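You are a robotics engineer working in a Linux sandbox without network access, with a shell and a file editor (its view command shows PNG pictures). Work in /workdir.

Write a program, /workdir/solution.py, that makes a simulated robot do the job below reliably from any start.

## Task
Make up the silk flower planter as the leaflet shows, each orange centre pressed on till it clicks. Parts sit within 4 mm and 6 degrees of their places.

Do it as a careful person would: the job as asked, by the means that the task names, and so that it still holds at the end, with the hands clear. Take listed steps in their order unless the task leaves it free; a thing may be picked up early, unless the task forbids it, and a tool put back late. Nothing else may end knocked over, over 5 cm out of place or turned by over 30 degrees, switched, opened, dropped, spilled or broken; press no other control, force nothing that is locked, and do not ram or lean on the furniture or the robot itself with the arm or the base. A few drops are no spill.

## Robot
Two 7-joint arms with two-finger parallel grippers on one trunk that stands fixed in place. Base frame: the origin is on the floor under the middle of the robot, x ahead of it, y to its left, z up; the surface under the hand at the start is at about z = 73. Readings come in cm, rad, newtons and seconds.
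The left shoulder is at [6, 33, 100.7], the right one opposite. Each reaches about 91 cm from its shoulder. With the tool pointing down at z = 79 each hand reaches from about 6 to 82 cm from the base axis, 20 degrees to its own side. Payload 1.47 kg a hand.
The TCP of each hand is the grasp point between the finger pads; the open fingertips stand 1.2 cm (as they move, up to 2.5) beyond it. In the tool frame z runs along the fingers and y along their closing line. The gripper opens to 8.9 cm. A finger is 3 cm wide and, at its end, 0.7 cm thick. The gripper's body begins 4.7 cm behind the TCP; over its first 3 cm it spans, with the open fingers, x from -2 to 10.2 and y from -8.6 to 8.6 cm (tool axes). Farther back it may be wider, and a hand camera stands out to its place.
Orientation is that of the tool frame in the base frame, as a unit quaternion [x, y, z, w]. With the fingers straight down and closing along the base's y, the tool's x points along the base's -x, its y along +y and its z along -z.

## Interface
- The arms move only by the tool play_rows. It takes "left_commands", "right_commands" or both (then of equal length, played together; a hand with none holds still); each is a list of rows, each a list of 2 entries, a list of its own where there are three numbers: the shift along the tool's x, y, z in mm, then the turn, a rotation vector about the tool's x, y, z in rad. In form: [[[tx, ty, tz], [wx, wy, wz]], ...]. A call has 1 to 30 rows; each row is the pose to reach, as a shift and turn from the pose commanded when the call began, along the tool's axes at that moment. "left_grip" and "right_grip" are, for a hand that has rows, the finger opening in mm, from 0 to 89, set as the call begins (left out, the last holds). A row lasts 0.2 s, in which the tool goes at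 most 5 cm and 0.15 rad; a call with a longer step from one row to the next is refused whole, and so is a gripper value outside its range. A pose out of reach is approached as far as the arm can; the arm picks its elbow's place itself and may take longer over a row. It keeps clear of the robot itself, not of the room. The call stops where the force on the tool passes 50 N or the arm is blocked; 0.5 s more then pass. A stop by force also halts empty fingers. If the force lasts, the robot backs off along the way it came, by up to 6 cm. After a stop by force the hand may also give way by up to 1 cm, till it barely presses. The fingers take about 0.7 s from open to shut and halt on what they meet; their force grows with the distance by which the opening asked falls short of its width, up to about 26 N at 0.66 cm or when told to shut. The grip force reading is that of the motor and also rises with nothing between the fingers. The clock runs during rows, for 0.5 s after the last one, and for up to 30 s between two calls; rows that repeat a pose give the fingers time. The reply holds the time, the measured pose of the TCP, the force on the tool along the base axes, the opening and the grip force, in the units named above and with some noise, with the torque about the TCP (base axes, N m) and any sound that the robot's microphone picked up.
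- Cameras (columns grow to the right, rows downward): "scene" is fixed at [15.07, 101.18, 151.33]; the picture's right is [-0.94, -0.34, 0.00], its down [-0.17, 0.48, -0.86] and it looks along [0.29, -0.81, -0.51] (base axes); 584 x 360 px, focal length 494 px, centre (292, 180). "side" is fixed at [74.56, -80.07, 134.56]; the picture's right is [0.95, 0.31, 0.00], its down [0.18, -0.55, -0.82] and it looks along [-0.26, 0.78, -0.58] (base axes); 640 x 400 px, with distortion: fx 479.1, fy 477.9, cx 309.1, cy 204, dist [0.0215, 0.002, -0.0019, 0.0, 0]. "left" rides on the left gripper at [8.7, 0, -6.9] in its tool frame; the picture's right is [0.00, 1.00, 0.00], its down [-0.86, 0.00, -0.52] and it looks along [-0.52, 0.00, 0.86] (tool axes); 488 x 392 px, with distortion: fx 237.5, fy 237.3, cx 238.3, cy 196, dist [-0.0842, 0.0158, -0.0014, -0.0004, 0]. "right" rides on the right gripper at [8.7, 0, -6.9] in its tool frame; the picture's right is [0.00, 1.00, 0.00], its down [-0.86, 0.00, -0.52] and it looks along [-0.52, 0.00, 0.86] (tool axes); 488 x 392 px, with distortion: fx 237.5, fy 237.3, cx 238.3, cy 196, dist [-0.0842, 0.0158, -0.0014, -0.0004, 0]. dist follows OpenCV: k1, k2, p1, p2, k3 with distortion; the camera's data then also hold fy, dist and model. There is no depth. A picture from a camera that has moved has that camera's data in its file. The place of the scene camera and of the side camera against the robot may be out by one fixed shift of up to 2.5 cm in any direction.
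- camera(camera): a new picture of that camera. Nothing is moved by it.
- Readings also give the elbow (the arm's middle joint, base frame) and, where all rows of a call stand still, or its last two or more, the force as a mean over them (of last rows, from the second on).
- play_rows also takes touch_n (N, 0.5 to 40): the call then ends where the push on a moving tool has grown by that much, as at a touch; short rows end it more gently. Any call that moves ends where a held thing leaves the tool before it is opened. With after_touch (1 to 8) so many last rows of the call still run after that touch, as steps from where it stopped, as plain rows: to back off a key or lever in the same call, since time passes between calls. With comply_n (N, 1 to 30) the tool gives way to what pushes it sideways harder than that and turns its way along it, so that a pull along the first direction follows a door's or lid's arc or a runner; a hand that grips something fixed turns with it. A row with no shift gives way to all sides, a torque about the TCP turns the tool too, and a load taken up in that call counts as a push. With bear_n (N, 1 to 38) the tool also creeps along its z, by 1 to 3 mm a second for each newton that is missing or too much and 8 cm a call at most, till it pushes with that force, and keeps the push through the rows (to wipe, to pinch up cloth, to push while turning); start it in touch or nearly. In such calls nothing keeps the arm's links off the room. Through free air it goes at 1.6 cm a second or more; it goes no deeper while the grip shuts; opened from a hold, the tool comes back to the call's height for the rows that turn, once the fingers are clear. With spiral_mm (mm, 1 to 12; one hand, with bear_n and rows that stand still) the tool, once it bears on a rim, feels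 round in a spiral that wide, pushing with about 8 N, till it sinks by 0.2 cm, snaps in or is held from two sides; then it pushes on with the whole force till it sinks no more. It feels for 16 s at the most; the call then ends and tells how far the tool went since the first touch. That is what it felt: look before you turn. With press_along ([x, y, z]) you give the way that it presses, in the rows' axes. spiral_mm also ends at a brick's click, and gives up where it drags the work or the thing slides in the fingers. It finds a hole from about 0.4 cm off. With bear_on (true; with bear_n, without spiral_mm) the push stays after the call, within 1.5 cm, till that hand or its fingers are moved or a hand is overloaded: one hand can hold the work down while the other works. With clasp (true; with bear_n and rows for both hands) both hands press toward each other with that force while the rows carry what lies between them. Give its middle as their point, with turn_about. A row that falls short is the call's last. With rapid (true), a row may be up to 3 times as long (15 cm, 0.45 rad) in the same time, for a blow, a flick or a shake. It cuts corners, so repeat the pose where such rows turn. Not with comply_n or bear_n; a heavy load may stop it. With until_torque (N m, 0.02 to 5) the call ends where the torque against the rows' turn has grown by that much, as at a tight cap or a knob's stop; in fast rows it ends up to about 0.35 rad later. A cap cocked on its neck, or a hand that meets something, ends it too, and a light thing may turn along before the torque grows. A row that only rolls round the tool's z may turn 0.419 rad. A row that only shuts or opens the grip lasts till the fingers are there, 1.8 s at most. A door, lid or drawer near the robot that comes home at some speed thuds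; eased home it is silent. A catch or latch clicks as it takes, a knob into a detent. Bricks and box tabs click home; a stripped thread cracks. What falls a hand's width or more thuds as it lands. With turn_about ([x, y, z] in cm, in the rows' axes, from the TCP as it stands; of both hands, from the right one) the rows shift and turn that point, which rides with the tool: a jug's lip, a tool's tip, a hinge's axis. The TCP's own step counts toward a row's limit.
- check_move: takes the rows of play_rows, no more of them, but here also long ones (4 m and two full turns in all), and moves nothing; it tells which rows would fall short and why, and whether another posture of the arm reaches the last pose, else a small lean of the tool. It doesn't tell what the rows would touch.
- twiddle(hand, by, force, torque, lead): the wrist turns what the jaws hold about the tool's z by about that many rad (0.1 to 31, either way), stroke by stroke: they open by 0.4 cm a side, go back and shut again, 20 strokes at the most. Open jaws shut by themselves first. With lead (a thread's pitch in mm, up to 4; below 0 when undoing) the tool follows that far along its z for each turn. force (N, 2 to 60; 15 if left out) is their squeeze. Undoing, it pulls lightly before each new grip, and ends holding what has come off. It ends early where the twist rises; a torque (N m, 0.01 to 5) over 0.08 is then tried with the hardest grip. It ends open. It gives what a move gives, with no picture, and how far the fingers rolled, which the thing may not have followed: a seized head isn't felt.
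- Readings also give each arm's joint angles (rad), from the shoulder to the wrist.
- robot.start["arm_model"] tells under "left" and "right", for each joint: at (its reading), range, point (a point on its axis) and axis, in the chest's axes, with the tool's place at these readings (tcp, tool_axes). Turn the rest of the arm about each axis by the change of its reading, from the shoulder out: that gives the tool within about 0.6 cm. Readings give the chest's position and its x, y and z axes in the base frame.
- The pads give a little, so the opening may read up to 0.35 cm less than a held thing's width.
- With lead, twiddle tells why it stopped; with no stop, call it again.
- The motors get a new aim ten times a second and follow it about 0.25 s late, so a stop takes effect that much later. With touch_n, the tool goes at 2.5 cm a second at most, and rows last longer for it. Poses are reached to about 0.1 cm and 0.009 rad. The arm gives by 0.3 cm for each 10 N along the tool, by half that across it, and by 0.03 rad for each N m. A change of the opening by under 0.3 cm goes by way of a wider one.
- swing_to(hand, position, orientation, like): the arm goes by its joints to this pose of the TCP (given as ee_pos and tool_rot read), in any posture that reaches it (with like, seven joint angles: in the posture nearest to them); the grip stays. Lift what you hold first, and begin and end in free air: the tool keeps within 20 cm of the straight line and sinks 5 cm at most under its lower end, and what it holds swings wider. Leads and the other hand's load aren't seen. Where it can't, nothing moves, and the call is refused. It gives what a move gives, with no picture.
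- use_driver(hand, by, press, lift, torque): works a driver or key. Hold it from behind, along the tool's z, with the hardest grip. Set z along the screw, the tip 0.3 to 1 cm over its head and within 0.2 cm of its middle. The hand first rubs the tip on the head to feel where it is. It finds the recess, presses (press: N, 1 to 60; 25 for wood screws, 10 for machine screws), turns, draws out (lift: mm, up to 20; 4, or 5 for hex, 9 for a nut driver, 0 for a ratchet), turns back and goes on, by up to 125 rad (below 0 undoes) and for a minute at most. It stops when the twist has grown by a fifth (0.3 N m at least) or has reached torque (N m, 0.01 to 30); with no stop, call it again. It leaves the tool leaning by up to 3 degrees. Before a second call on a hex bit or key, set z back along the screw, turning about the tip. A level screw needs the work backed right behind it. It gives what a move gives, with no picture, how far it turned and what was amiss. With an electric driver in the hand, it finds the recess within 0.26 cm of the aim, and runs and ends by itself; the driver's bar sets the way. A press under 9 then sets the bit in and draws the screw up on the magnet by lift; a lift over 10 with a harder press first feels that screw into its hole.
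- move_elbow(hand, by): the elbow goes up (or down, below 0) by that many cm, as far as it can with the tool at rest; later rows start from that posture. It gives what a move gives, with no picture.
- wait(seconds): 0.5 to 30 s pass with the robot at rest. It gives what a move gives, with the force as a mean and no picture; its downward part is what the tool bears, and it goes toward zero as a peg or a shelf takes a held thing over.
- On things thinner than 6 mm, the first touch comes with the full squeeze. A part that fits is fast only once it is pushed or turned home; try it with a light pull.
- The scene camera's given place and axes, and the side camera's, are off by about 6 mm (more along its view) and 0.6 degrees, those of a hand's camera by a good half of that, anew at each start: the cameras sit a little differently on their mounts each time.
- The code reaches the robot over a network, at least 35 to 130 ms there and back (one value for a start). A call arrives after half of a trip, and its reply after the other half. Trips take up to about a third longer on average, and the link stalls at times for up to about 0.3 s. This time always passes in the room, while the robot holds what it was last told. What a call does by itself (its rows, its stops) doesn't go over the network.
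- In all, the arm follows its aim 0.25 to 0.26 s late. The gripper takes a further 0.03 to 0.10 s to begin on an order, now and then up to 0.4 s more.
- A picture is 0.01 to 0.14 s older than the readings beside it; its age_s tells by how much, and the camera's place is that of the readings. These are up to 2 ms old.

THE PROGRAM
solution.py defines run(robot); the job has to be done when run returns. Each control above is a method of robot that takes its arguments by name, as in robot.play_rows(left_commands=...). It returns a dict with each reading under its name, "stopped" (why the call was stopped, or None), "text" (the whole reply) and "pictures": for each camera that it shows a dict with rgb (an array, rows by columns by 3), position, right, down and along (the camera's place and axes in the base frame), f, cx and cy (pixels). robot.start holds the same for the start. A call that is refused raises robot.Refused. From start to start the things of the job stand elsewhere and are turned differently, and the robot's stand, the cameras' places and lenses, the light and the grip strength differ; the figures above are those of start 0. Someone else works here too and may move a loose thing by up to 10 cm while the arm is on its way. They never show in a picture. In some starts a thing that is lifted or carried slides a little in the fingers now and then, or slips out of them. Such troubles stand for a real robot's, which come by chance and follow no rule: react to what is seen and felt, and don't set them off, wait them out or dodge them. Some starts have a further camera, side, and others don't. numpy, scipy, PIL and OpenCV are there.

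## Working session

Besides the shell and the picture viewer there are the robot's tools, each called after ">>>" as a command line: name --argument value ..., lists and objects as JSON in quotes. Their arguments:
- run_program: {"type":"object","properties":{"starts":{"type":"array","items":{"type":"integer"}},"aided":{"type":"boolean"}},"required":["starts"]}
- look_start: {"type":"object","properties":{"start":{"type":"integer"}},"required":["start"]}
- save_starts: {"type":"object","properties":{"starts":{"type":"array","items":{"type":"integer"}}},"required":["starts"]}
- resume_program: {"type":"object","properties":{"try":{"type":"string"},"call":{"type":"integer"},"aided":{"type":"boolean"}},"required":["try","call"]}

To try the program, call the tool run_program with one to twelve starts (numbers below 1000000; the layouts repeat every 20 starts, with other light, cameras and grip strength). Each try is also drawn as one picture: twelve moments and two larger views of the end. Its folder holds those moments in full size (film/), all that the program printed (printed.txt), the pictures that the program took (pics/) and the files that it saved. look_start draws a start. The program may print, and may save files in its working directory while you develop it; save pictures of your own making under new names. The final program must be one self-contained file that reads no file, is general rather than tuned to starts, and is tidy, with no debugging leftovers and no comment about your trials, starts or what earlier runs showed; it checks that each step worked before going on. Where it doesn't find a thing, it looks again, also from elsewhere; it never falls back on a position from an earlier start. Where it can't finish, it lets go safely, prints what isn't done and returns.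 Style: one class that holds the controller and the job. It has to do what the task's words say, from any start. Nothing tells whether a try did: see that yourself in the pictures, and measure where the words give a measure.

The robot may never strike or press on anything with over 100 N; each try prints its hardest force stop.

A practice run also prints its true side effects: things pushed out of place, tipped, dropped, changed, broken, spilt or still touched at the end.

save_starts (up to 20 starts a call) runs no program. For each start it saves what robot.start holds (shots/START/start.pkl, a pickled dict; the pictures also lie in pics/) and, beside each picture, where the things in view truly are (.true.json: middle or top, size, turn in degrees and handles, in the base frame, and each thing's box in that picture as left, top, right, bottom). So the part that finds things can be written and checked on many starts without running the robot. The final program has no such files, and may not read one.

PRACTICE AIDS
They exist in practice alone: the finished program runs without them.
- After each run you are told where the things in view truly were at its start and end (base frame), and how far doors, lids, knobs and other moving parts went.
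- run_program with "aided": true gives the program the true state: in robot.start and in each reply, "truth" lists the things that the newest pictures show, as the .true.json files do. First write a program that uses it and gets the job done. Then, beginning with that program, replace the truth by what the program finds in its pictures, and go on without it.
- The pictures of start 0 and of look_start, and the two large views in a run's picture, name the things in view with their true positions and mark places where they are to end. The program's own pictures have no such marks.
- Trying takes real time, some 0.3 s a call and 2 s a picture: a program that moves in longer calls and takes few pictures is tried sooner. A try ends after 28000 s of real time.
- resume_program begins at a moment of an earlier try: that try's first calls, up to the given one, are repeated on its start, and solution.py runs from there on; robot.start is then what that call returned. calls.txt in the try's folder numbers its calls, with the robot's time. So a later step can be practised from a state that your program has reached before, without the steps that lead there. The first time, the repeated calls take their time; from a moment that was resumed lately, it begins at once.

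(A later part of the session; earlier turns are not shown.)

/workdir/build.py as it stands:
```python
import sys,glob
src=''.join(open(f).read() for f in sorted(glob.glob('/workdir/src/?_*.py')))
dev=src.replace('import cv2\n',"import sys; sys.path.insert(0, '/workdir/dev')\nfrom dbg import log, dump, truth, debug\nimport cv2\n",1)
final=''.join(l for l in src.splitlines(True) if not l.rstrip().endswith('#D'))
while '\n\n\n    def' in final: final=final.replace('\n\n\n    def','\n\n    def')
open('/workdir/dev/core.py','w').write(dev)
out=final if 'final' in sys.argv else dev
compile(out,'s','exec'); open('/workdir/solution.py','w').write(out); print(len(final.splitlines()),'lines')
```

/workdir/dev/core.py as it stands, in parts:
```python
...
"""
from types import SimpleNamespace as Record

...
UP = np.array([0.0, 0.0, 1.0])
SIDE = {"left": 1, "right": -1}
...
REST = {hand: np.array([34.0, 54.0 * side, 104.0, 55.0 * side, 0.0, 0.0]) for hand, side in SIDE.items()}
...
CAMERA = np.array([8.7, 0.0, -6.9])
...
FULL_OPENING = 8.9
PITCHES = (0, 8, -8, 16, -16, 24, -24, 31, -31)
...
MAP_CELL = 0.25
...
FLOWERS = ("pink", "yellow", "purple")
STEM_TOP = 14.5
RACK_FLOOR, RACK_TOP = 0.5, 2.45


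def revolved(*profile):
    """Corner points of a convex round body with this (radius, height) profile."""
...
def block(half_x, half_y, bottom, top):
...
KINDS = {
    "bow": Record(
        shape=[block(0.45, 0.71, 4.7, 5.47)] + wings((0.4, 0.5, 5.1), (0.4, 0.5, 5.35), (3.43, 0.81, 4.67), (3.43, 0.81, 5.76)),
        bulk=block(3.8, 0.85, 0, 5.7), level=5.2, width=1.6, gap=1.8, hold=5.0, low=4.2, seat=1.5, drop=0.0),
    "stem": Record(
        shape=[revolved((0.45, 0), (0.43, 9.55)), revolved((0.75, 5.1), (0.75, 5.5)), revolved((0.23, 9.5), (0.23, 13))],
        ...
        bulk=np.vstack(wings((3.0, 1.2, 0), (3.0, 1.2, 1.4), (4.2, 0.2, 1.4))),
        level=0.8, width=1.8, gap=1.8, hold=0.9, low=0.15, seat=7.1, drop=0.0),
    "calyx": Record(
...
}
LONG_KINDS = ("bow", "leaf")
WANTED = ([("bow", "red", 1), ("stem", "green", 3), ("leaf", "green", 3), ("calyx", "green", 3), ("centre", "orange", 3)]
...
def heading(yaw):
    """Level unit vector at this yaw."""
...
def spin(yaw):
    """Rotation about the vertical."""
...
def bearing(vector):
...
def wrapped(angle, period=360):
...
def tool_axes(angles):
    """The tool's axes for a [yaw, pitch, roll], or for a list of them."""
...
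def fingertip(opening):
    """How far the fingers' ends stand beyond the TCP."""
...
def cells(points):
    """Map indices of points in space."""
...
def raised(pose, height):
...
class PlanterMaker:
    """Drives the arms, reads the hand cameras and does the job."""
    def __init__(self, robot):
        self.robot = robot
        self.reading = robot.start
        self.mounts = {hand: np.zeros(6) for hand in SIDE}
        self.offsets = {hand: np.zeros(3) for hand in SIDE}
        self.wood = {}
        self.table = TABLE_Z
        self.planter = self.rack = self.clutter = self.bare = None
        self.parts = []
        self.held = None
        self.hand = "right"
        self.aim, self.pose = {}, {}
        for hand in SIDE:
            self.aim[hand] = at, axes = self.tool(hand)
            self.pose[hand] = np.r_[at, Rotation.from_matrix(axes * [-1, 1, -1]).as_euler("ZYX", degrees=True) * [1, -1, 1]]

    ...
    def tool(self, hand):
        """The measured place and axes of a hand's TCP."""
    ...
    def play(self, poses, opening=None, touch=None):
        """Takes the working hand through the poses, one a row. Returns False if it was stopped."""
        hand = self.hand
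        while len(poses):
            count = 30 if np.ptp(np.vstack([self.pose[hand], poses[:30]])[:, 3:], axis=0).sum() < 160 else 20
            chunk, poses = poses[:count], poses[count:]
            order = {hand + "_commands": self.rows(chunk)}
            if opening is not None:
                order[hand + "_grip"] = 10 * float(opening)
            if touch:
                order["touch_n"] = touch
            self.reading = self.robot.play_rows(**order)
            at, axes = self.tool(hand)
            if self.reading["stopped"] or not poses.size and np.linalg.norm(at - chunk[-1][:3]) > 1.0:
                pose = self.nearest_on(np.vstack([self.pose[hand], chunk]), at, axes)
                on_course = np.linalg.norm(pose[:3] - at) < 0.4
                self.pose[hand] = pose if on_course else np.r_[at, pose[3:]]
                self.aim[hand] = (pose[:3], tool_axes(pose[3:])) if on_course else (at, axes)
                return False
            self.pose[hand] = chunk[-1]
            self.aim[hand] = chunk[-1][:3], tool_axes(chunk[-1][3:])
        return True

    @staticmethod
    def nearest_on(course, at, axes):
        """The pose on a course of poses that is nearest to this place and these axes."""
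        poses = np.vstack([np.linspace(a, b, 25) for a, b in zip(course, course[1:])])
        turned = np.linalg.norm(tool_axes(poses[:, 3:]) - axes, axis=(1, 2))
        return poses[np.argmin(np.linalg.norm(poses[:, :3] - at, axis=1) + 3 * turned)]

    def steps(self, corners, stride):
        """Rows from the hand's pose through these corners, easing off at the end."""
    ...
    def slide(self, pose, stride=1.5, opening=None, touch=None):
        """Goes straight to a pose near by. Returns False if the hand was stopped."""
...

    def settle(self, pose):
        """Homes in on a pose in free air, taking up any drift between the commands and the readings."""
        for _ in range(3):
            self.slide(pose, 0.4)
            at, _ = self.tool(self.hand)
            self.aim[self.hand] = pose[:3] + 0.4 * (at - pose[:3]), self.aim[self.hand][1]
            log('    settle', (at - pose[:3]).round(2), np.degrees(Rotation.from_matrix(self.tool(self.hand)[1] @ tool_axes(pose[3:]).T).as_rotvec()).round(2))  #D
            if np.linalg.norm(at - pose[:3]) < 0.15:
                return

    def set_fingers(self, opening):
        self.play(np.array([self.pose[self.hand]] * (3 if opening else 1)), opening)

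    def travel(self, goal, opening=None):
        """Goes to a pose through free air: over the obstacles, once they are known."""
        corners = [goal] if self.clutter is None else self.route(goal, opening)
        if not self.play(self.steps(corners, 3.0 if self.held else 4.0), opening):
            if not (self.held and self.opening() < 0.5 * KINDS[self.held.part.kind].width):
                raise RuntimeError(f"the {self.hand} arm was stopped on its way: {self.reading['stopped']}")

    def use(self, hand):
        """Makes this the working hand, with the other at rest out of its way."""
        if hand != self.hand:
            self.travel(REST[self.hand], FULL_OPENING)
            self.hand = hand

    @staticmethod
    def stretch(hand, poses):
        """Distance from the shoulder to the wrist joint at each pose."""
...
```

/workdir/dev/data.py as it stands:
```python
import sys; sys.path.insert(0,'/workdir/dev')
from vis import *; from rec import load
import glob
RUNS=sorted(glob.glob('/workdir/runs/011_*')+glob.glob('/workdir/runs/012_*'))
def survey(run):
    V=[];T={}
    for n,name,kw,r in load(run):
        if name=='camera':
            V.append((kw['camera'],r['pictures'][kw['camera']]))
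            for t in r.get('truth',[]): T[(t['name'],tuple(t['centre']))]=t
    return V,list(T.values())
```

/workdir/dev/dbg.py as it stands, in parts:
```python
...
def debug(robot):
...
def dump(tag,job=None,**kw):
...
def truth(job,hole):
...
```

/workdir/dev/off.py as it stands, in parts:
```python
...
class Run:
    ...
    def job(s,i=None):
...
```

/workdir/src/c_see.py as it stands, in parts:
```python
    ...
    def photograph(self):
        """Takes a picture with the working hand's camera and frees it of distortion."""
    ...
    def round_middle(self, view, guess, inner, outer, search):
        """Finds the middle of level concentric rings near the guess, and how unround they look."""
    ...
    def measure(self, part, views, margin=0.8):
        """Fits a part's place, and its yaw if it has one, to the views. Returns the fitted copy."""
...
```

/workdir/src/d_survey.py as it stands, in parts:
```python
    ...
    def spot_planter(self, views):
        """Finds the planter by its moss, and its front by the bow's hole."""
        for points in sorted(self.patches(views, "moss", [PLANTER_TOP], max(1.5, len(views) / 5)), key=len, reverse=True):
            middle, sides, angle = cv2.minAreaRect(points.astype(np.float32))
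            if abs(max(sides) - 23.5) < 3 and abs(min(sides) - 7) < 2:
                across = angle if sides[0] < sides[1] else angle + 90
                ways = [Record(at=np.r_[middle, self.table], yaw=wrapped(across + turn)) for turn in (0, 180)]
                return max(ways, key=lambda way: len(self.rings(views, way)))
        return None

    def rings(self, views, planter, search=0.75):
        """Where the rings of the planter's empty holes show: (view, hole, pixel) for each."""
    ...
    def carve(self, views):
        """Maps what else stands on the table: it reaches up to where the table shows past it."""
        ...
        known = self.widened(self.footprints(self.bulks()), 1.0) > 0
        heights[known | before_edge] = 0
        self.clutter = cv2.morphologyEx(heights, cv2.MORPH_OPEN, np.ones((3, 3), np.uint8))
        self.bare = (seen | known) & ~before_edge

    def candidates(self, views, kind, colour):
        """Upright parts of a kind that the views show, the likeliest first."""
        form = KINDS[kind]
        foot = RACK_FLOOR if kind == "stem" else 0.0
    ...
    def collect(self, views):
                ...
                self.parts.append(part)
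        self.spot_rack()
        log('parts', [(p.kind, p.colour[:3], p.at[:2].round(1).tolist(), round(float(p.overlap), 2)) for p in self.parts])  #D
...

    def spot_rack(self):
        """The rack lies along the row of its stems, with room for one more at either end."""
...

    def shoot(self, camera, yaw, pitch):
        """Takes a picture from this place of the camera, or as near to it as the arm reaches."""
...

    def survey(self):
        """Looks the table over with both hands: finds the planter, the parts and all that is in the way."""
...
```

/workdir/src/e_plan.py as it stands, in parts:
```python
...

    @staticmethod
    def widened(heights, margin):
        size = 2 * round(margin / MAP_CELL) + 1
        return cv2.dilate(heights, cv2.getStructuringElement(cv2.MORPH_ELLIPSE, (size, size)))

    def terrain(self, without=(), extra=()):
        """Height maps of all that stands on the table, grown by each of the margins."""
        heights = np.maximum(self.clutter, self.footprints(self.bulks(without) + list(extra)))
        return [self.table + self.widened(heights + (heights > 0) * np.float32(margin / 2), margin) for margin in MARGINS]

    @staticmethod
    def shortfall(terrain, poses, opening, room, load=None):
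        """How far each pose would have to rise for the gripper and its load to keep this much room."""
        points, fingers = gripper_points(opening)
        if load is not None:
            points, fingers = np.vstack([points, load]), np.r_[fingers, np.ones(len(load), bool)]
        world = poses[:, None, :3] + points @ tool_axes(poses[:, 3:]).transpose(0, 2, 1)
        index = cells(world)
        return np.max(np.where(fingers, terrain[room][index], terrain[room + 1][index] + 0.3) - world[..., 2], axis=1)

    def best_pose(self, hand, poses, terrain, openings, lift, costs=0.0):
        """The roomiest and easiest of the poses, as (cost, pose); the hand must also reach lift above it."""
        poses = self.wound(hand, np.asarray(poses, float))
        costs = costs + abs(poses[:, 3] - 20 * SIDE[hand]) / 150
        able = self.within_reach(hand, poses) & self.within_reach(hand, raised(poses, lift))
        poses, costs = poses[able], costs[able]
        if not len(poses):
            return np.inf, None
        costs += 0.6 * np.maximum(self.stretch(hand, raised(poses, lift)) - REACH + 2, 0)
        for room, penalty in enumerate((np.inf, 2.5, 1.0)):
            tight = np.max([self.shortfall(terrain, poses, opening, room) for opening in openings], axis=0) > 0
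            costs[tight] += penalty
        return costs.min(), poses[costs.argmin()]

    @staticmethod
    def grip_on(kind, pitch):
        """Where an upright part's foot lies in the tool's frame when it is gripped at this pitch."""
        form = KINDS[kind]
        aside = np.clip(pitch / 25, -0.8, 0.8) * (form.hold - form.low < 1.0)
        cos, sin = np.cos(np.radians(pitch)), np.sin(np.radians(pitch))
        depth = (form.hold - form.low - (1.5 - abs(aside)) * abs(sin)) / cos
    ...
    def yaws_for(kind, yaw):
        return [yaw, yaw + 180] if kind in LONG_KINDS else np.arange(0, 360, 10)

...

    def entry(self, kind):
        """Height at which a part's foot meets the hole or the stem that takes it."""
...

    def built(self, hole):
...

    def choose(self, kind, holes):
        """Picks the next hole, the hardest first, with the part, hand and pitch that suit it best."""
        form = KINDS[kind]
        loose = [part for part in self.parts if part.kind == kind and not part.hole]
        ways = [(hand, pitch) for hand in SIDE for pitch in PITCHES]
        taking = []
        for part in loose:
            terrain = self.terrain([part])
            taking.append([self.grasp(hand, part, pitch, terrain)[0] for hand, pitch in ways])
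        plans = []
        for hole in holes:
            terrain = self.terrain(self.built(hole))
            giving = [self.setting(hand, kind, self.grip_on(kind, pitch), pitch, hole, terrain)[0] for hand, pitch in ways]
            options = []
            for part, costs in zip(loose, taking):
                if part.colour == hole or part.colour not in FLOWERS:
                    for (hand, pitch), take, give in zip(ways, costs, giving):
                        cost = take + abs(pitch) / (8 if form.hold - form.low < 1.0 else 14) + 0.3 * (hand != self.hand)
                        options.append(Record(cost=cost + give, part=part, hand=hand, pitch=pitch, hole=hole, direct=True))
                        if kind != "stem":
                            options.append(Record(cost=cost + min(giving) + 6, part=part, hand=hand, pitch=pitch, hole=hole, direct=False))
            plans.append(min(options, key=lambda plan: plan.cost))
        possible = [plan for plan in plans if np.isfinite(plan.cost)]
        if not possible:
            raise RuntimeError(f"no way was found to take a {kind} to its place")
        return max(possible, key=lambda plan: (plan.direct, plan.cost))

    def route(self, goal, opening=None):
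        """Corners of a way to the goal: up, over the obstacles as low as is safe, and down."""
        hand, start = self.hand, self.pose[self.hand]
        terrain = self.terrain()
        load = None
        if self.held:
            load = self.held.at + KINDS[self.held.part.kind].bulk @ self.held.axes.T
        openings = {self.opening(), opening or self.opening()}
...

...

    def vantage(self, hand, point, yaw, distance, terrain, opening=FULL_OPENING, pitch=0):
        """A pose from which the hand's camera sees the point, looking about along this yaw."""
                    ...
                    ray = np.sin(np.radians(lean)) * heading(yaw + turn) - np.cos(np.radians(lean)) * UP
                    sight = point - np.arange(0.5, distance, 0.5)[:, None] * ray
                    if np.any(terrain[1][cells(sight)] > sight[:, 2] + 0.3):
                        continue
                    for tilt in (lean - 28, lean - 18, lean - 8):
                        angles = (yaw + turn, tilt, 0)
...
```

```bash
cd /workdir; export OMP_NUM_THREADS=1 OPENBLAS_NUM_THREADS=1; cp -r src tmp/src_v1; python - <<'E'
def sub(p,a,b):
    s=open(p).read(); assert s.count(a)==1,(p,a,s.count(a)); open(p,'w').write(s.replace(a,b))
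def between(p,a,b,new):
    s=open(p).read(); i=s.index(a); k=s.index(b,i) if b else len(s); open(p,'w').write(s[:i]+new+s[k:])
A,B,C,D,E,F=['src/'+n+'.py' for n in('a_head','b_move','c_see','d_survey','e_plan','f_job')]
sub(A,'level=0.8, width=1.8, gap=1.8, hold=0.9, low=0.15, seat=7.1, drop=0.0)','level=0.8, width=1.8, gap=1.5, hold=0.9, low=0.15, seat=7.1, drop=0.35)')
sub(A,'LONG_KINDS = ("bow", "leaf")','LENGTHS = {"bow": 7.0, "leaf": 8.3}')
for p in (C,E,F): s=open(p).read(); open(p,'w').write(s.replace('LONG_KINDS','LENGTHS'))
# moving
sub(B,'''        self.held = None
''','''        self.held = None
        self.heard = ""
''')
sub(B,'''            at, axes = self.tool(hand)
            if self.reading["stopped"] or''','''            self.heard += str(self.reading.get("heard") or "")
            at, axes = self.tool(hand)
            if self.reading["stopped"] or''')
sub(B,'''            self.aim[hand] = chunk[-1][:3], tool_axes(chunk[-1][3:])
        return True
''','''            self.aim[hand] = chunk[-1][:3], tool_axes(chunk[-1][3:])
        if not touch:
            self.trim_aim()
        return True

    def trim_aim(self):
        """Takes up some of the drift between the pose thought to be commanded and the readings."""
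        (at, axes), (aim_at, aim_axes) = self.tool(self.hand), self.aim[self.hand]
        turn = Rotation.from_matrix(axes @ aim_axes.T).as_rotvec()
        self.aim[self.hand] = aim_at + 0.35 * (at - aim_at), Rotation.from_rotvec(0.2 * turn).as_matrix() @ aim_axes
''')
between(B,'    def settle(','    def set_fingers','''    def settle(self, pose):
        """Homes in on a pose in free air."""
        for _ in range(3):
            if np.linalg.norm(self.tool(self.hand)[0] - pose[:3]) < 0.15 and np.allclose(self.pose[self.hand], pose):
                return
            self.slide(pose, 0.4)

''')
between(B,'    def travel(','    def use(','''    def travel(self, goal, opening=None):
        """Goes to a pose through free air: over the obstacles, once they are known."""
        corners = [goal] if self.clutter is None else self.route(goal, opening)
        if not self.play(self.steps(corners, 3.0 if self.held else 4.0), opening):
            reason = self.reading["stopped"]
            self.set_fingers(None)
            if not self.held or self.gripping():
                raise RuntimeError(f"the {self.hand} arm was stopped on its way: {reason}")

    def gripping(self):
        return self.opening() > 0.5 * self.held.width

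''')
sub(B,'(3 if opening else 1)','(1 if opening == 0 else 3)')
# survey
sub(D,'max(1.5, len(views) / 5)','max(0.5, len(views) / 6)')
sub(D,'''                return max(ways, key=lambda way: len(self.rings(views, way)))
''','''                counts = [len(self.rings(views, way)) for way in ways]
                if max(counts) > 2 and max(counts) > 1.5 * min(counts):
                    return ways[np.argmax(counts)]
''')
sub(D,'''        heights[known | before_edge] = 0
        self.clutter = cv2.morphologyEx(heights, cv2.MORPH_OPEN, np.ones((3, 3), np.uint8))
''','''        heights[known | before_edge] = 0
        heights = cv2.morphologyEx(heights, cv2.MORPH_OPEN, np.ones((3, 3), np.uint8))
        boards = cv2.morphologyEx(np.sign(heights), cv2.MORPH_OPEN, np.ones((41, 101), np.uint8))
        boards = self.widened(boards, 1.0) > 0
        leaning = LEAFLET_SLOPE * (MAP_CELL * np.cumsum(boards, axis=0, dtype=np.float32) + 0.5)
        self.clutter = np.where(boards, np.minimum(self.widened(heights, 1.0), leaning), heights)
''')
sub(A,'RACK_FLOOR, RACK_TOP = 0.5, 2.45\n','RACK_FLOOR, RACK_TOP, RACK_PITCH = 0.5, 2.45, 3.8\nLEAFLET_SLOPE = 2.0\n')
sub(D,'self.spot_rack()','self.spot_rack(views)')
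between(D,'    def spot_rack(','    def shoot(','''    def spot_rack(self, views):
        """The rack lies along the row of its stems and reaches on to its one empty hole."""
        feet = np.array([part.at for part in self.parts if part.kind == "stem"])
        if len(feet) == 3:
            middle = np.r_[feet.mean(0)[:2], self.table]
            row = RACK_PITCH * np.linalg.svd(feet - feet.mean(0))[2][0]
            unround = [min(self.round_middle(view, middle + end * 2 * row + RACK_TOP * UP, 0.2, 1.0, 0.3)[1] for view in views)
                       for end in (1, -1)]
            middle += row / 2 * np.sign(unround[1] - unround[0])
            self.rack = middle + block(2 * RACK_PITCH, 2.2, 0, RACK_TOP) @ spin(bearing(row)).T

''')
# planning
between(E,'    @staticmethod\n    def grip_on(','    def entry(','''    @staticmethod
    def grips(kind):
        """The ways to hold an upright part: by either hand at many pitches, a long part also by its ends.

        Each tells where the foot lies in the tool's frame, and the part's yaw against the hand's.
        """
        form = KINDS[kind]
        flat = form.hold - form.low < 1.0
        holds = [(form.width, form.width + form.gap, 0)]
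        if kind in LENGTHS:
            holds.append((LENGTHS[kind], min(LENGTHS[kind] + 1.4, FULL_OPENING), 90))
        grips = []
        for (width, opening, turn), pitch, hand in product(holds, PITCHES, SIDE):
            between_wings = kind == "leaf" and not turn
            if between_wings and abs(pitch) > 16:
                continue
            aside = np.clip(pitch / 25, -0.8, 0.8) * (flat and not between_wings)
            cos, sin = np.cos(np.radians(pitch)), np.sin(np.radians(pitch))
            depth = (form.hold - form.low - (1.5 - abs(aside)) * abs(sin)) / cos
            foot = np.array([aside + form.hold * sin, 0, fingertip(width) - depth + form.hold * cos])
            cost = abs(pitch) / (4 if between_wings else 8 if flat else 14) + turn / 30
            grips.append(Record(hand=hand, pitch=pitch, turn=turn, width=width, opening=opening, foot=foot, cost=cost))
        return grips

    @staticmethod
    def poses_for(grip, at, yaw=None):
        """The poses that put a gripped part's foot at this place, the part lying along the yaw if one is given."""
        yaws = np.arange(0, 360, 10) if yaw is None else yaw - grip.turn + np.array([0, 180])
        angles = np.array([(turn, grip.pitch, 0) for turn in yaws], float)
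        return np.c_[at - tool_axes(angles) @ grip.foot, angles]

    def grasp(self, part, grip, terrain):
        """The best pose for taking a part with this grip, as (cost, pose)."""
        poses = self.poses_for(grip, part.at, bearing(part.axes[:, 0]) if part.kind in LENGTHS else None)
        return self.best_pose(grip.hand, poses, terrain, (grip.width, grip.opening), 3.5, grip.cost)

    def setting(self, kind, grip, hole, terrain):
        """The best pose in which a part that is held so is let go at this hole, as (cost, pose)."""
        form = KINDS[kind]
        at = np.r_[self.hole(hole)[:2], self.table + form.seat + form.drop]
        poses = self.poses_for(grip, at, self.planter.yaw + 90 if kind in LENGTHS else None)
        lift = self.entry(kind) - at[2] + 3.5
        return self.best_pose(grip.hand, poses, terrain, (grip.width, min(grip.width + 0.8, FULL_OPENING)), lift)

''')
sub(A,'from types import','from itertools import product\nfrom types import')
between(E,'    def choose(','    def route(','''    def choose(self, kind, holes):
        """Picks the next hole, the hardest first, with the part and the grip that suit it best.

        A plan that is not direct only brings the part to a better place for taking it.
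        """
        grips = self.grips(kind)
        loose = [part for part in self.parts if part.kind == kind and not part.hole]
        taking = []
        for part in loose:
            terrain = self.terrain([part])
            taking.append([self.grasp(part, grip, terrain)[0] + 0.3 * (grip.hand != self.hand) for grip in grips])
        plans = []
        for hole in holes:
            terrain = self.terrain(self.built(hole))
            giving = [self.setting(kind, grip, hole, terrain)[0] for grip in grips]
            detour = np.inf if kind == "stem" else min(give + grip.cost for give, grip in zip(giving, grips)) + 6
            options = [Record(cost=take + min(give, detour), part=part, grip=grip, hole=hole, direct=give <= detour)
                       for part, costs in zip(loose, taking) if part.colour == hole or part.colour not in FLOWERS
                       for grip, take, give in zip(grips, costs, giving)]
            plans.append(min(options, key=lambda plan: plan.cost))
        possible = [plan for plan in plans if np.isfinite(plan.cost)]
        if not possible:
            raise RuntimeError(f"no way was found to take a {kind} to its place")
        return max(possible, key=lambda plan: (plan.direct, plan.cost))

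''')
sub(E,'''        terrain = self.terrain()
        load = None
''','''        terrain = [np.maximum(heights, self.table + 2.0) for heights in self.terrain()]
        load = None
''')
sub(E,'''                    sight = point - np.arange(0.5, distance, 0.5)[:, None] * ray
                    if np.any(terrain[1][cells(sight)] > sight[:, 2] + 0.3):
                        continue
''','''                    if not self.in_sight(point, point - distance * ray, terrain):
                        continue
''')
sub(E,'''    def vantage(''','''    @staticmethod
    def in_sight(point, eye, terrain):
        line = np.linspace(point, eye, 50)[1:]
        return np.all(terrain[1][cells(line)] < line[:, 2] + 0.3)

    def vantage(''')
E
cat > src/f_job.py <<'E'
    # ---------------------------------------------------------------- handling

    def inspect(self, part, grip, yaw):
        """Looks at a part from near by and notes where it is. Returns whether it was there."""
        form = KINDS[part.kind]
        tall = part.kind == "stem"
        opening = max(grip.opening, 5.0)
        pose = self.vantage(self.hand, part.at + form.level * UP, yaw + 45 * SIDE[self.hand] * tall, 17 + 4 * tall,
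                            self.terrain([part]), opening, grip.pitch)
        if pose is None:
            log('  NO VANTAGE')  #D
            return True
        self.travel(pose, opening)
        seen = self.measure(part, [self.photograph()])
        log('  inspect', part.kind, (seen.at - part.at).round(2), round(wrapped(bearing(seen.axes[:, 0]) - bearing(part.axes[:, 0])), 1), round(seen.overlap, 2))  #D
        if seen.overlap < 0.5:
            return False
        part.at, part.axes = seen.at, seen.axes
        return True

    def refind(self, part):
        """Looks for a part that is no longer where it was, in ever wider circles."""
        views = []
        last = part.at.copy()
        for reach, yaws in ((0, (20, 90, 170)), (14, (0, 90, 180, 270))):
            for yaw in yaws:
                point = np.r_[(last + reach * heading(yaw))[:2], self.table + 5]
                self.use("left" if point[1] > 8 else "right" if point[1] < -8 else self.hand)
                pose = self.vantage(self.hand, point, yaw * SIDE[self.hand], 27, self.terrain([part]))
                if pose is not None:
                    self.travel(pose, FULL_OPENING)
                    views.append(self.photograph())
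            known, self.parts = self.parts, [other for other in self.parts if other is not part]
            found = self.candidates(views, part.kind, part.colour)
            found = [new for new in found if all(np.linalg.norm((new.at - other.at)[:2]) > 1.5 for other in self.parts)]
            self.parts = known
            log('  REFIND', part.kind, last.round(1), [(p.at.round(1).tolist(), round(float(p.overlap), 2)) for p in found])  #D
            dump('refind', job=self, part=part, n=len(views))  #D
            if found and found[0].overlap > 0.6:
                part.at, part.axes = found[0].at, found[0].axes
                return
        raise RuntimeError(f"the {part.colour} {part.kind} was lost")

    def pick(self, part, grip):
        """Takes a part up. Returns False if it has to be planned for anew."""
        form = KINDS[part.kind]
        self.use(grip.hand)
        terrain = self.terrain([part])
        if not self.inspect(part, grip, self.grasp(part, grip, terrain)[1][3]):
            self.refind(part)
            return False
        cost, pose = self.grasp(part, grip, terrain)
        if not np.isfinite(cost):
            return False
        log('  grasp', pose.round(1), round(cost, 1))  #D
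        above = raised(pose, form.bulk[:, 2].max() - form.low + 1.0)
        self.travel(above, grip.opening)
        self.settle(above)
        there = self.slide(pose, 0.35, touch=5)
        if there and self.in_sight(part.at + form.level * UP, pose[:3] + tool_axes(pose[3:]) @ CAMERA, terrain):
            seen = self.measure(part, [self.photograph()], 0.5)
            there = seen.overlap > 0.3 and np.linalg.norm(seen.at - part.at) < 0.6
            log('  at grasp', ((seen.at - part.at) @ spin(pose[3])).round(2), round(seen.overlap, 2), 'err', ((self.tool(self.hand)[0] - pose[:3]) @ spin(pose[3])).round(2))  #D
        if not there:
            self.slide(above)
            self.refind(part)
            return False
        self.set_fingers(0)
        if abs(self.opening() - grip.width) > 0.35:
            log('  BAD WIDTH', self.opening())  #D
            self.set_fingers(grip.opening)
            self.slide(above)
            return False
        at, axes = self.tool(self.hand)
        self.held = Record(**vars(grip), part=part, axes=tool_axes(pose[3:]).T @ part.axes)
        self.held.foot = (part.at - at) @ axes * [1, 0, 1]
        self.peek('closed')  #D
        self.slide(raised(pose, 3.0), 0.8)
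        return self.holding()

    def peek(self, tag, view=None):  #D
        at, axes = self.tool(self.hand); part = self.held.part  #D
        copy = Record(**{**vars(part), "at": at + axes @ self.held.foot, "axes": axes @ self.held.axes})  #D
        parts, self.parts = self.parts, [p for p in self.parts if p is not part]  #D
        view = view or self.photograph(); seen = self.measure(copy, [view], 0.6); self.parts = parts  #D
        log('  peek', tag, part.kind, ((seen.at - copy.at) @ spin(self.pose[self.hand][3])).round(2), round(wrapped(bearing(seen.axes[:, 0]) - bearing(copy.axes[:, 0])), 1), round(seen.overlap, 2), 'w', self.opening())  #D
        dump(tag, part=part, held=self.held, copy=copy, job=self)  #D

    def holding(self):
        """Whether the part is still in the fingers; if not, it is looked for."""
        part = self.held.part
        if self.gripping():
            return True
        log('  DROPPED', part.kind, self.foot().round(1))  #D
        part.at = np.r_[self.foot()[:2], self.table]
        self.held = None
        self.refind(part)
        return False

    def foot(self):
        """Where the held part's foot is."""
        at, axes = self.tool(self.hand)
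        return at + axes @ self.held.foot

    def let_go(self, hole=None):
        """Opens the fingers and lifts them clear of the part."""
        held = self.held
        part, form = held.part, KINDS[held.part.kind]
        part.at, part.axes, part.hole = self.foot(), spin(self.pose[self.hand][3] + held.turn), hole
        part.at[2] = self.table + (form.seat if hole else 0)
        self.held = None
        self.set_fingers(min(held.width + 0.8, FULL_OPENING))
        top = max(self.entry(part.kind) - part.at[2] if hole else 0, form.bulk[:, 2].max())
        self.slide(raised(self.pose[self.hand], top - form.low + 1.0), 1.0)

    def flowers(self):
        """The room that the finished flowers take."""
        return [np.r_[self.hole(name)[:2], self.table] + revolved((3.0, 0), (3.0, 16.3)) for name in FLOWERS]

    def set_down(self):
        """Stands the held part on a roomy spot near the planter, best where both hands reach it."""
        held = self.held
        form = KINDS[held.part.kind]
        terrain = self.terrain(extra=self.flowers())
        room = ndimage.distance_transform_edt(self.bare & (terrain[0] <= self.table + 0.01)) * MAP_CELL
        spots = np.array([(x, y, self.table) for x in np.arange(24, self.planter.at[0], 1.5) for y in np.arange(-39, 40, 1.5)])
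        spots = spots[room[cells(spots)] > np.linalg.norm(form.bulk[:, :2], axis=1).max() + 0.5]
        spots = spots[np.linalg.norm(spots - held.part.at, axis=1) > 4]
        worth = np.minimum(room[cells(spots)], 7.0) - 0.1 * np.linalg.norm(spots[:, :2] - [self.planter.at[0] - 16, 0], axis=1)
        plain = [grip for grip in self.grips(held.part.kind) if not grip.turn and not grip.pitch]
        options = []
        for index in np.argsort(-worth)[:120:2]:
            poses = self.poses_for(held, spots[index] + 0.1 * UP)
            cost, pose = self.best_pose(self.hand, poses, terrain, (held.width, held.opening), 3.5)
            if np.isfinite(cost):
                part = Record(kind=held.part.kind, at=spots[index], axes=spin(pose[3] + held.turn))
                options.append((cost - worth[index] + sum(min(self.grasp(part, grip, terrain)[0], 6) for grip in plain), pose))
        if not options:
            raise RuntimeError(f"there is no room to set the {held.part.kind} down")
        pose = min(options, key=lambda option: option[0])[1]
        log('  set down', pose.round(1))  #D
        self.travel(raised(pose, 1.2))
        if self.holding():
            self.peek('down')  #D
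            self.slide(raised(pose, -0.5), 0.1, touch=2.5)
            self.let_go()

    def feel_in(self, kind, pose, target):
        """Lowers the held part onto its hole or stem till it is home at the pose. Returns whether it got there.

        Each touch short of that is a miss, and the lower it came on the chamfer, the nearer was the opening.
        """
        form = KINDS[kind]
        rest = self.table + form.seat + form.drop
        grid = np.stack(np.meshgrid(*[np.arange(-0.9, 0.91, 0.025)] * 2, indexing="ij"), -1)
        across = grid @ spin(pose[3])[:2, :2]
        prior = np.exp(-np.hypot(across[..., 0] / 0.16, across[..., 1] / 0.11))
        catch = 0.08 if kind in ("bow", "stem") else 0.15
        level, misses = self.entry(kind), []
        self.heard = ""
        for _ in range(24):
            belief = prior.copy()
            if misses:
                off = np.array([np.linalg.norm(grid - miss[:2], axis=-1) for miss in misses])
                rims = np.array(misses)[:, 2, None, None] + np.maximum(0.35 - off, 0)
                belief *= np.prod(1 - 0.85 * np.exp(-(off / catch) ** 4), axis=0)
                belief *= np.prod(0.05 + np.exp(-0.5 * ((rims - rims.mean(0)) / 0.06) ** 2), axis=0)
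            shift = grid[np.unravel_index(ndimage.gaussian_filter(belief, 0.7 * catch / 0.025).argmax(), belief.shape)]
            trial = pose + np.r_[shift, 0, 0, 0, 0]
            self.settle(raised(trial, level - rest + 0.5))
            self.slide(raised(trial, -0.3 * (not form.drop)), 0.12, touch=5)
            foot = self.foot()
            if kind == "centre" and "snap" not in self.heard and foot[2] < level - 0.3:
                self.slide(raised(trial, -0.6), 0.06, touch=12)
                log('  push', round(foot[2] - rest, 2), round(self.foot()[2] - rest, 2), self.heard)  #D
                foot = self.foot()
            log('  probe', shift.round(2), 'foot', (foot - target)[:2].round(2), 'over seat', round(foot[2] - rest, 2), 'over entry', round(foot[2] - self.entry(kind), 2), self.heard)  #D
            if not self.gripping():
                return False
            if ("snap" in self.heard) if kind == "centre" else foot[2] < rest + 0.25:
                return True
            if len(misses) in (0, 5):  #D
                self.peek('miss')  #D
            miss = np.r_[(foot - target)[:2], foot[2]]
            if foot[2] < level - 0.8:
                prior = np.exp(-np.linalg.norm(grid - miss[:2], axis=-1) / 0.12)
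                catch, level, misses = 0.08, foot[2], []
            misses.append(miss)
            self.slide(raised(self.pose[self.hand], 0.5))
        self.slide(raised(trial, self.entry(kind) - rest + 1.5), 0.5)
        return False

    def install(self, hole):
        """Puts the held part in its place. Returns whether it sits there."""
        part = self.held.part
        kind, form = part.kind, KINDS[part.kind]
        cost, pose = self.setting(kind, self.held, hole, self.terrain(self.built(hole)))
        if not np.isfinite(cost):
            self.set_down()
            return False
        log('  setting', pose.round(1), round(cost, 1))  #D
        self.travel(raised(pose, self.entry(kind) - self.table - form.seat - form.drop + 3.5))
        if not self.holding():
            return False
        view = self.photograph()
        self.peek('hover', view)  #D
        target = self.hole(hole)
        if kind in ("bow", "stem"):
            middle, unround = self.round_middle(view, target, 0.6, 1.15, 0.45)
            log('  ring', (middle - target).round(2), round(unround, 2))  #D
            if unround < 0.25:
                pose[:2] += (middle - target)[:2]
                target = middle
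        if not self.feel_in(kind, pose, target):
            log('  NOT IN')  #D
            if self.holding():
                self.set_down()
            return False
        self.let_go(hole)
        seen = self.measure(part, [self.photograph()], 0.5)  #D
        log('  after', (seen.at - part.at).round(2), round(wrapped(bearing(seen.axes[:, 0]) - self.planter.yaw - 90, 180), 1), round(seen.overlap, 2))  #D
        dump('after', part=part, job=self)  #D
        truth(self, hole)  #D
        return True

    # ---------------------------------------------------------------- the job

    def clear_the_way(self):
        """Brings forward the parts that the flowers would shut in."""
        stems = [part for part in self.parts if part.kind == "stem"]
        for part in self.parts:
            grips = self.grips(part.kind)
            for _ in range(3 * (not part.hole and part.kind not in ("bow", "stem"))):
                later = self.terrain([part] + stems, self.flowers())
                if any(self.grasp(part, grip, later)[0] < grip.cost + 3.5 for grip in grips):
                    break
                now = self.terrain([part])
                cost, grip = min(((self.grasp(part, grip, now)[0], grip) for grip in grips), key=lambda way: way[0])
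                if cost > min(self.grasp(part, grip, later)[0] for grip in grips) - 1 or not np.isfinite(cost):
                    break
                log('CLEAR', part.kind, part.colour, part.at.round(1), grip.hand, grip.pitch, grip.turn, round(cost, 1))  #D
                if self.pick(part, grip):
                    self.set_down()

    def do_step(self, kind):
        """Puts all parts of a kind in their places."""
        holes = ["bow"] if kind == "bow" else list(FLOWERS)
        for _ in range(16):
            if kind in ("bow", "stem", "leaf"):
                self.clear_the_way()
            plan = self.choose(kind, holes)
            log('PLAN', kind, plan.hole, plan.part.at.round(1), plan.grip.hand, plan.grip.pitch, plan.grip.turn, plan.direct, round(plan.cost, 1))  #D
            if self.pick(plan.part, plan.grip):
                if not plan.direct:
                    self.set_down()
                elif self.install(plan.hole):
                    holes.remove(plan.hole)
            if not holes:
                return
        raise RuntimeError(f"a {kind} could not be put in its place")

    def make_up(self):
        try:
            self.survey()
            dump('survey', job=self)  #D
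            for kind in KINDS:
                self.do_step(kind)
            print("The planter is made up.")
        except RuntimeError as trouble:
            print(f"Not finished: {trouble}.")
        self.travel(REST[self.hand])


def run(robot):
    robot = debug(robot)  #D
    PlanterMaker(robot).make_up()
E
sed -i 's/load = self.held.at + /load = self.held.foot + /' src/e_plan.py
python build.py; (python tmp/t6.py 0 > tmp/o0.txt &  python tmp/t6.py 1 > tmp/o1.txt; wait); cat tmp/o0.txt tmp/o1.txt
```

```text
1083 lines
1_start0 True 24 []
start112 True 20 []
start157 True 21 []
_start21 True 20 []
_start66 True 19 [('stem', 0.6)]
_start15 True 24 []
start134 True 22 []
start178 True 20 []
_start42 True 20 []
_start87 True 19 []
```

```bash
cd /workdir; export OMP_NUM_THREADS=1 OPENBLAS_NUM_THREADS=1; cat > dev/dry.py <<'E'
"""planner only: the job on a stored survey, with a robot that does as told"""
import sys; sys.path.insert(0,'/workdir/dev')
from off import *
class Dry(PlanterMaker):
    def tool(s,h): return s.pose[h][:3].copy(),tool_axes(s.pose[h][3:])
    def opening(s): return s.w[s.hand]
    def play(s,poses,opening=None,touch=None):
        s.pose[s.hand]=poses[-1]; s.maxs=max(s.maxs,s.stretch(s.hand,poses).max()); s.mins=min(s.mins,s.stretch(s.hand,poses).min())
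        if opening is not None: s.w[s.hand]=opening or s.want
        return True
    def photograph(s): return None
    def peek(s,*a): pass
    def measure(s,part,views,margin=0): return Record(**{**vars(part),'overlap':0.9})
    def round_middle(s,*a): return None,1
    def pick(s,part,grip): s.want=grip.width; return super().pick(part,grip)
    def feel_in(s,kind,pose,target): s.pose[s.hand]=pose; return True
    def survey(s): pass
def dry(state,verbose=False):
    j=Dry.__new__(Dry); vars(j).update(state); j.w={h:8.9 for h in SIDE}; j.pose={h:REST[h].copy() for h in SIDE}; j.maxs=0; j.mins=99; j.heard=''
    out=[]
    def lg(*a):
        if verbose: print(*a)
        if a[0]=='PLAN': out.append(f'{a[1][:3]}:{a[4][0]}{a[5]}{"T" if a[6] else ""}{"" if a[7] else "*"}({a[8]:.0f})')
        if a[0]=='CLEAR': out.append(f'[{a[1][:3]}:{a[4][0]}{a[5]}{"T" if a[6] else ""}({a[7]:.0f})]')
        if 'VANT' in a[0]: out.append('NOVANT')
    core.log=lg; core.truth=lambda *a:None; core.dump=lambda *a,**k:None
    PlanterMaker.round_middle=lambda s,v,g,*a:(g,1); Dry.round_middle=PlanterMaker.round_middle
    t=time.time(); j.make_up(); print('  ',' '.join(out),round(time.time()-t),'s',round(j.mins),round(j.maxs,1))
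if __name__=='__main__':
    runs=sorted(glob.glob('/workdir/runs/01[12]*/job.pkl'))
    for run in (runs[int(sys.argv[1])::2] if len(sys.argv[1])==1 else [r for r in runs if sys.argv[1]+'/' in r]):
        print(run[14:-8],end=' '); dry(pickle.load(open(run,'rb')),len(sys.argv)>2)
E
(python dev/dry.py 0 > tmp/o0.txt 2>&1 &  python dev/dry.py 1 > tmp/o1.txt 2>&1; wait); cat tmp/o0.txt tmp/o1.txt
```

```text
011_start0 The planter is made up.
   [lar:r8(1)] [sma:r0(0)] bow:r0(2) ste:r16(1) ste:l16(2) ste:l8(1) lea:r0(2) lea:r0(2) lea:l0(2) cal:r0(0) cal:r0(1) cal:l24(3) lar:r0(1) lar:r0(0) lar:r0(0) sma:r0(0) sma:r0(0) sma:r0(0) cen:r0(0) cen:r0(0) cen:r0(0) 61 s 29 63.6
012_start112 The planter is made up.
   [lar:l8(3)] bow:l0(1) ste:l0(1) ste:l0(0) ste:l0(0) lea:r0(2) lea:l0(2) lea:l0(1) cal:l0(0) cal:l0(0) cal:l0(0) lar:r-8(1) lar:r-8(1) lar:r0(0) sma:r0(0) sma:r0(0) sma:r0(0) cen:r0(0) cen:r0(0) cen:r0(0) 59 s 23 63.8
012_start157 The planter is made up.
   [cal:l0(0)] bow:l0(0) ste:l-8(1) ste:l8(1) ste:l0(0) lea:l0(2) lea:l0(2) lea:l0(1) cal:l0(0) cal:l0(0) cal:l0(0) lar:r0(1) lar:r0(0) lar:r0(0) sma:r8(1) sma:r0(1) sma:r0(0) cen:l0(0) cen:r0(0) cen:r0(0) 48 s 23 63.2
012_start21 The planter is made up.
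   [cen:r16(2)] bow:r0(1) ste:r24(2) ste:l16(2) ste:l8(1) lea:r0(4) lea:l-8(5) lea:l0*(9) lea:r0(2) cal:l8(1) cal:r0(2) cal:l24(4) lar:r-16(2) lar:r0(1) lar:r16(2) sma:r16(3) sma:r8(1) sma:r0(0) cen:l8(2) cen:r8(1) cen:r0(0) 52 s 32 63.8
012_start66 The planter is made up.
   [lar:l0(0)] [cen:l0(0)] bow:l0T(4) ste:l8(1) ste:l8(1) ste:l0(0) lea:l0(3) lea:l16T*(13) lea:r0(2) lea:l-31T*(16) lea:l0(1) cal:l0(0) cal:l0(0) cal:l0(1) lar:r0(0) lar:r0(0) lar:r0(0) sma:l0(0) sma:r0(1) sma:r0(0) cen:r0(0) cen:l0(0) cen:l0(0) 76 s 20 62.5
011_start15 The planter is made up.
   bow:l-24T(7) ste:l-8(1) [cen:l0(4)] ste:l8(1) ste:l0(0) lea:l0(2) lea:l0(3) lea:l0(2) cal:l0(0) cal:r0(0) cal:r0(1) lar:r-8(1) lar:r0(0) lar:r0(0) sma:r0(0) sma:r0(0) sma:r0(0) cen:r0(0) cen:r0(0) cen:r-8(1) 65 s 17 60.6
012_start134 The planter is made up.
   bow:r0(1) ste:r8(1) ste:r8(1) ste:l0(0) lea:l0(2) lea:l8(5) lea:l8(5) cal:l0(0) cal:l0(0) cal:l0(0) lar:r-8(1) lar:r0(0) lar:r0(0) sma:r0(0) sma:r0(0) sma:r0(0) cen:r0(0) cen:r0(0) cen:r-8(2) 53 s 17 63.7
012_start178 The planter is made up.
   bow:r0(1) ste:r8(1) ste:r16(1) ste:r-16(2) lea:r0(3) lea:l0(2) lea:l0T*(13) lea:r0(2) cal:l0(0) cal:r0(0) cal:l-31(7) lar:r0(1) lar:r0(0) lar:r0(0) sma:l0(0) sma:r0(0) sma:r0(0) cen:l0(0) cen:r0(0) cen:r0(0) 49 s 23 63.5
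012_start42 The planter is made up.
   [sma:l0(0)] bow:l0(1) ste:l-8(1) ste:l8(1) ste:l0(0) lea:l0(2) lea:l0(2) lea:l-16(6) cal:l0(0) cal:l0(0) cal:l16(2) lar:r0(1) lar:r0(0) lar:r0(0) sma:r0(0) sma:r0(0) sma:r0(0) cen:r0(0) cen:r0(1) cen:r24(7) 56 s 17 63.7
012_start87 The planter is made up.
   bow:l0(3) ste:l16(1) ste:l8(1) ste:l0(0) lea:l-16(10) lea:l8(8) lea:l16T*(16) lea:r0(1) cal:r0(0) cal:l0(0) cal:l16(3) lar:r-16(2) lar:r0(0) lar:r0(0) sma:r0(1) sma:r0(0) sma:l0(0) cen:r0(1) cen:l0(0) cen:l24(3) 61 s 22 63.7
```

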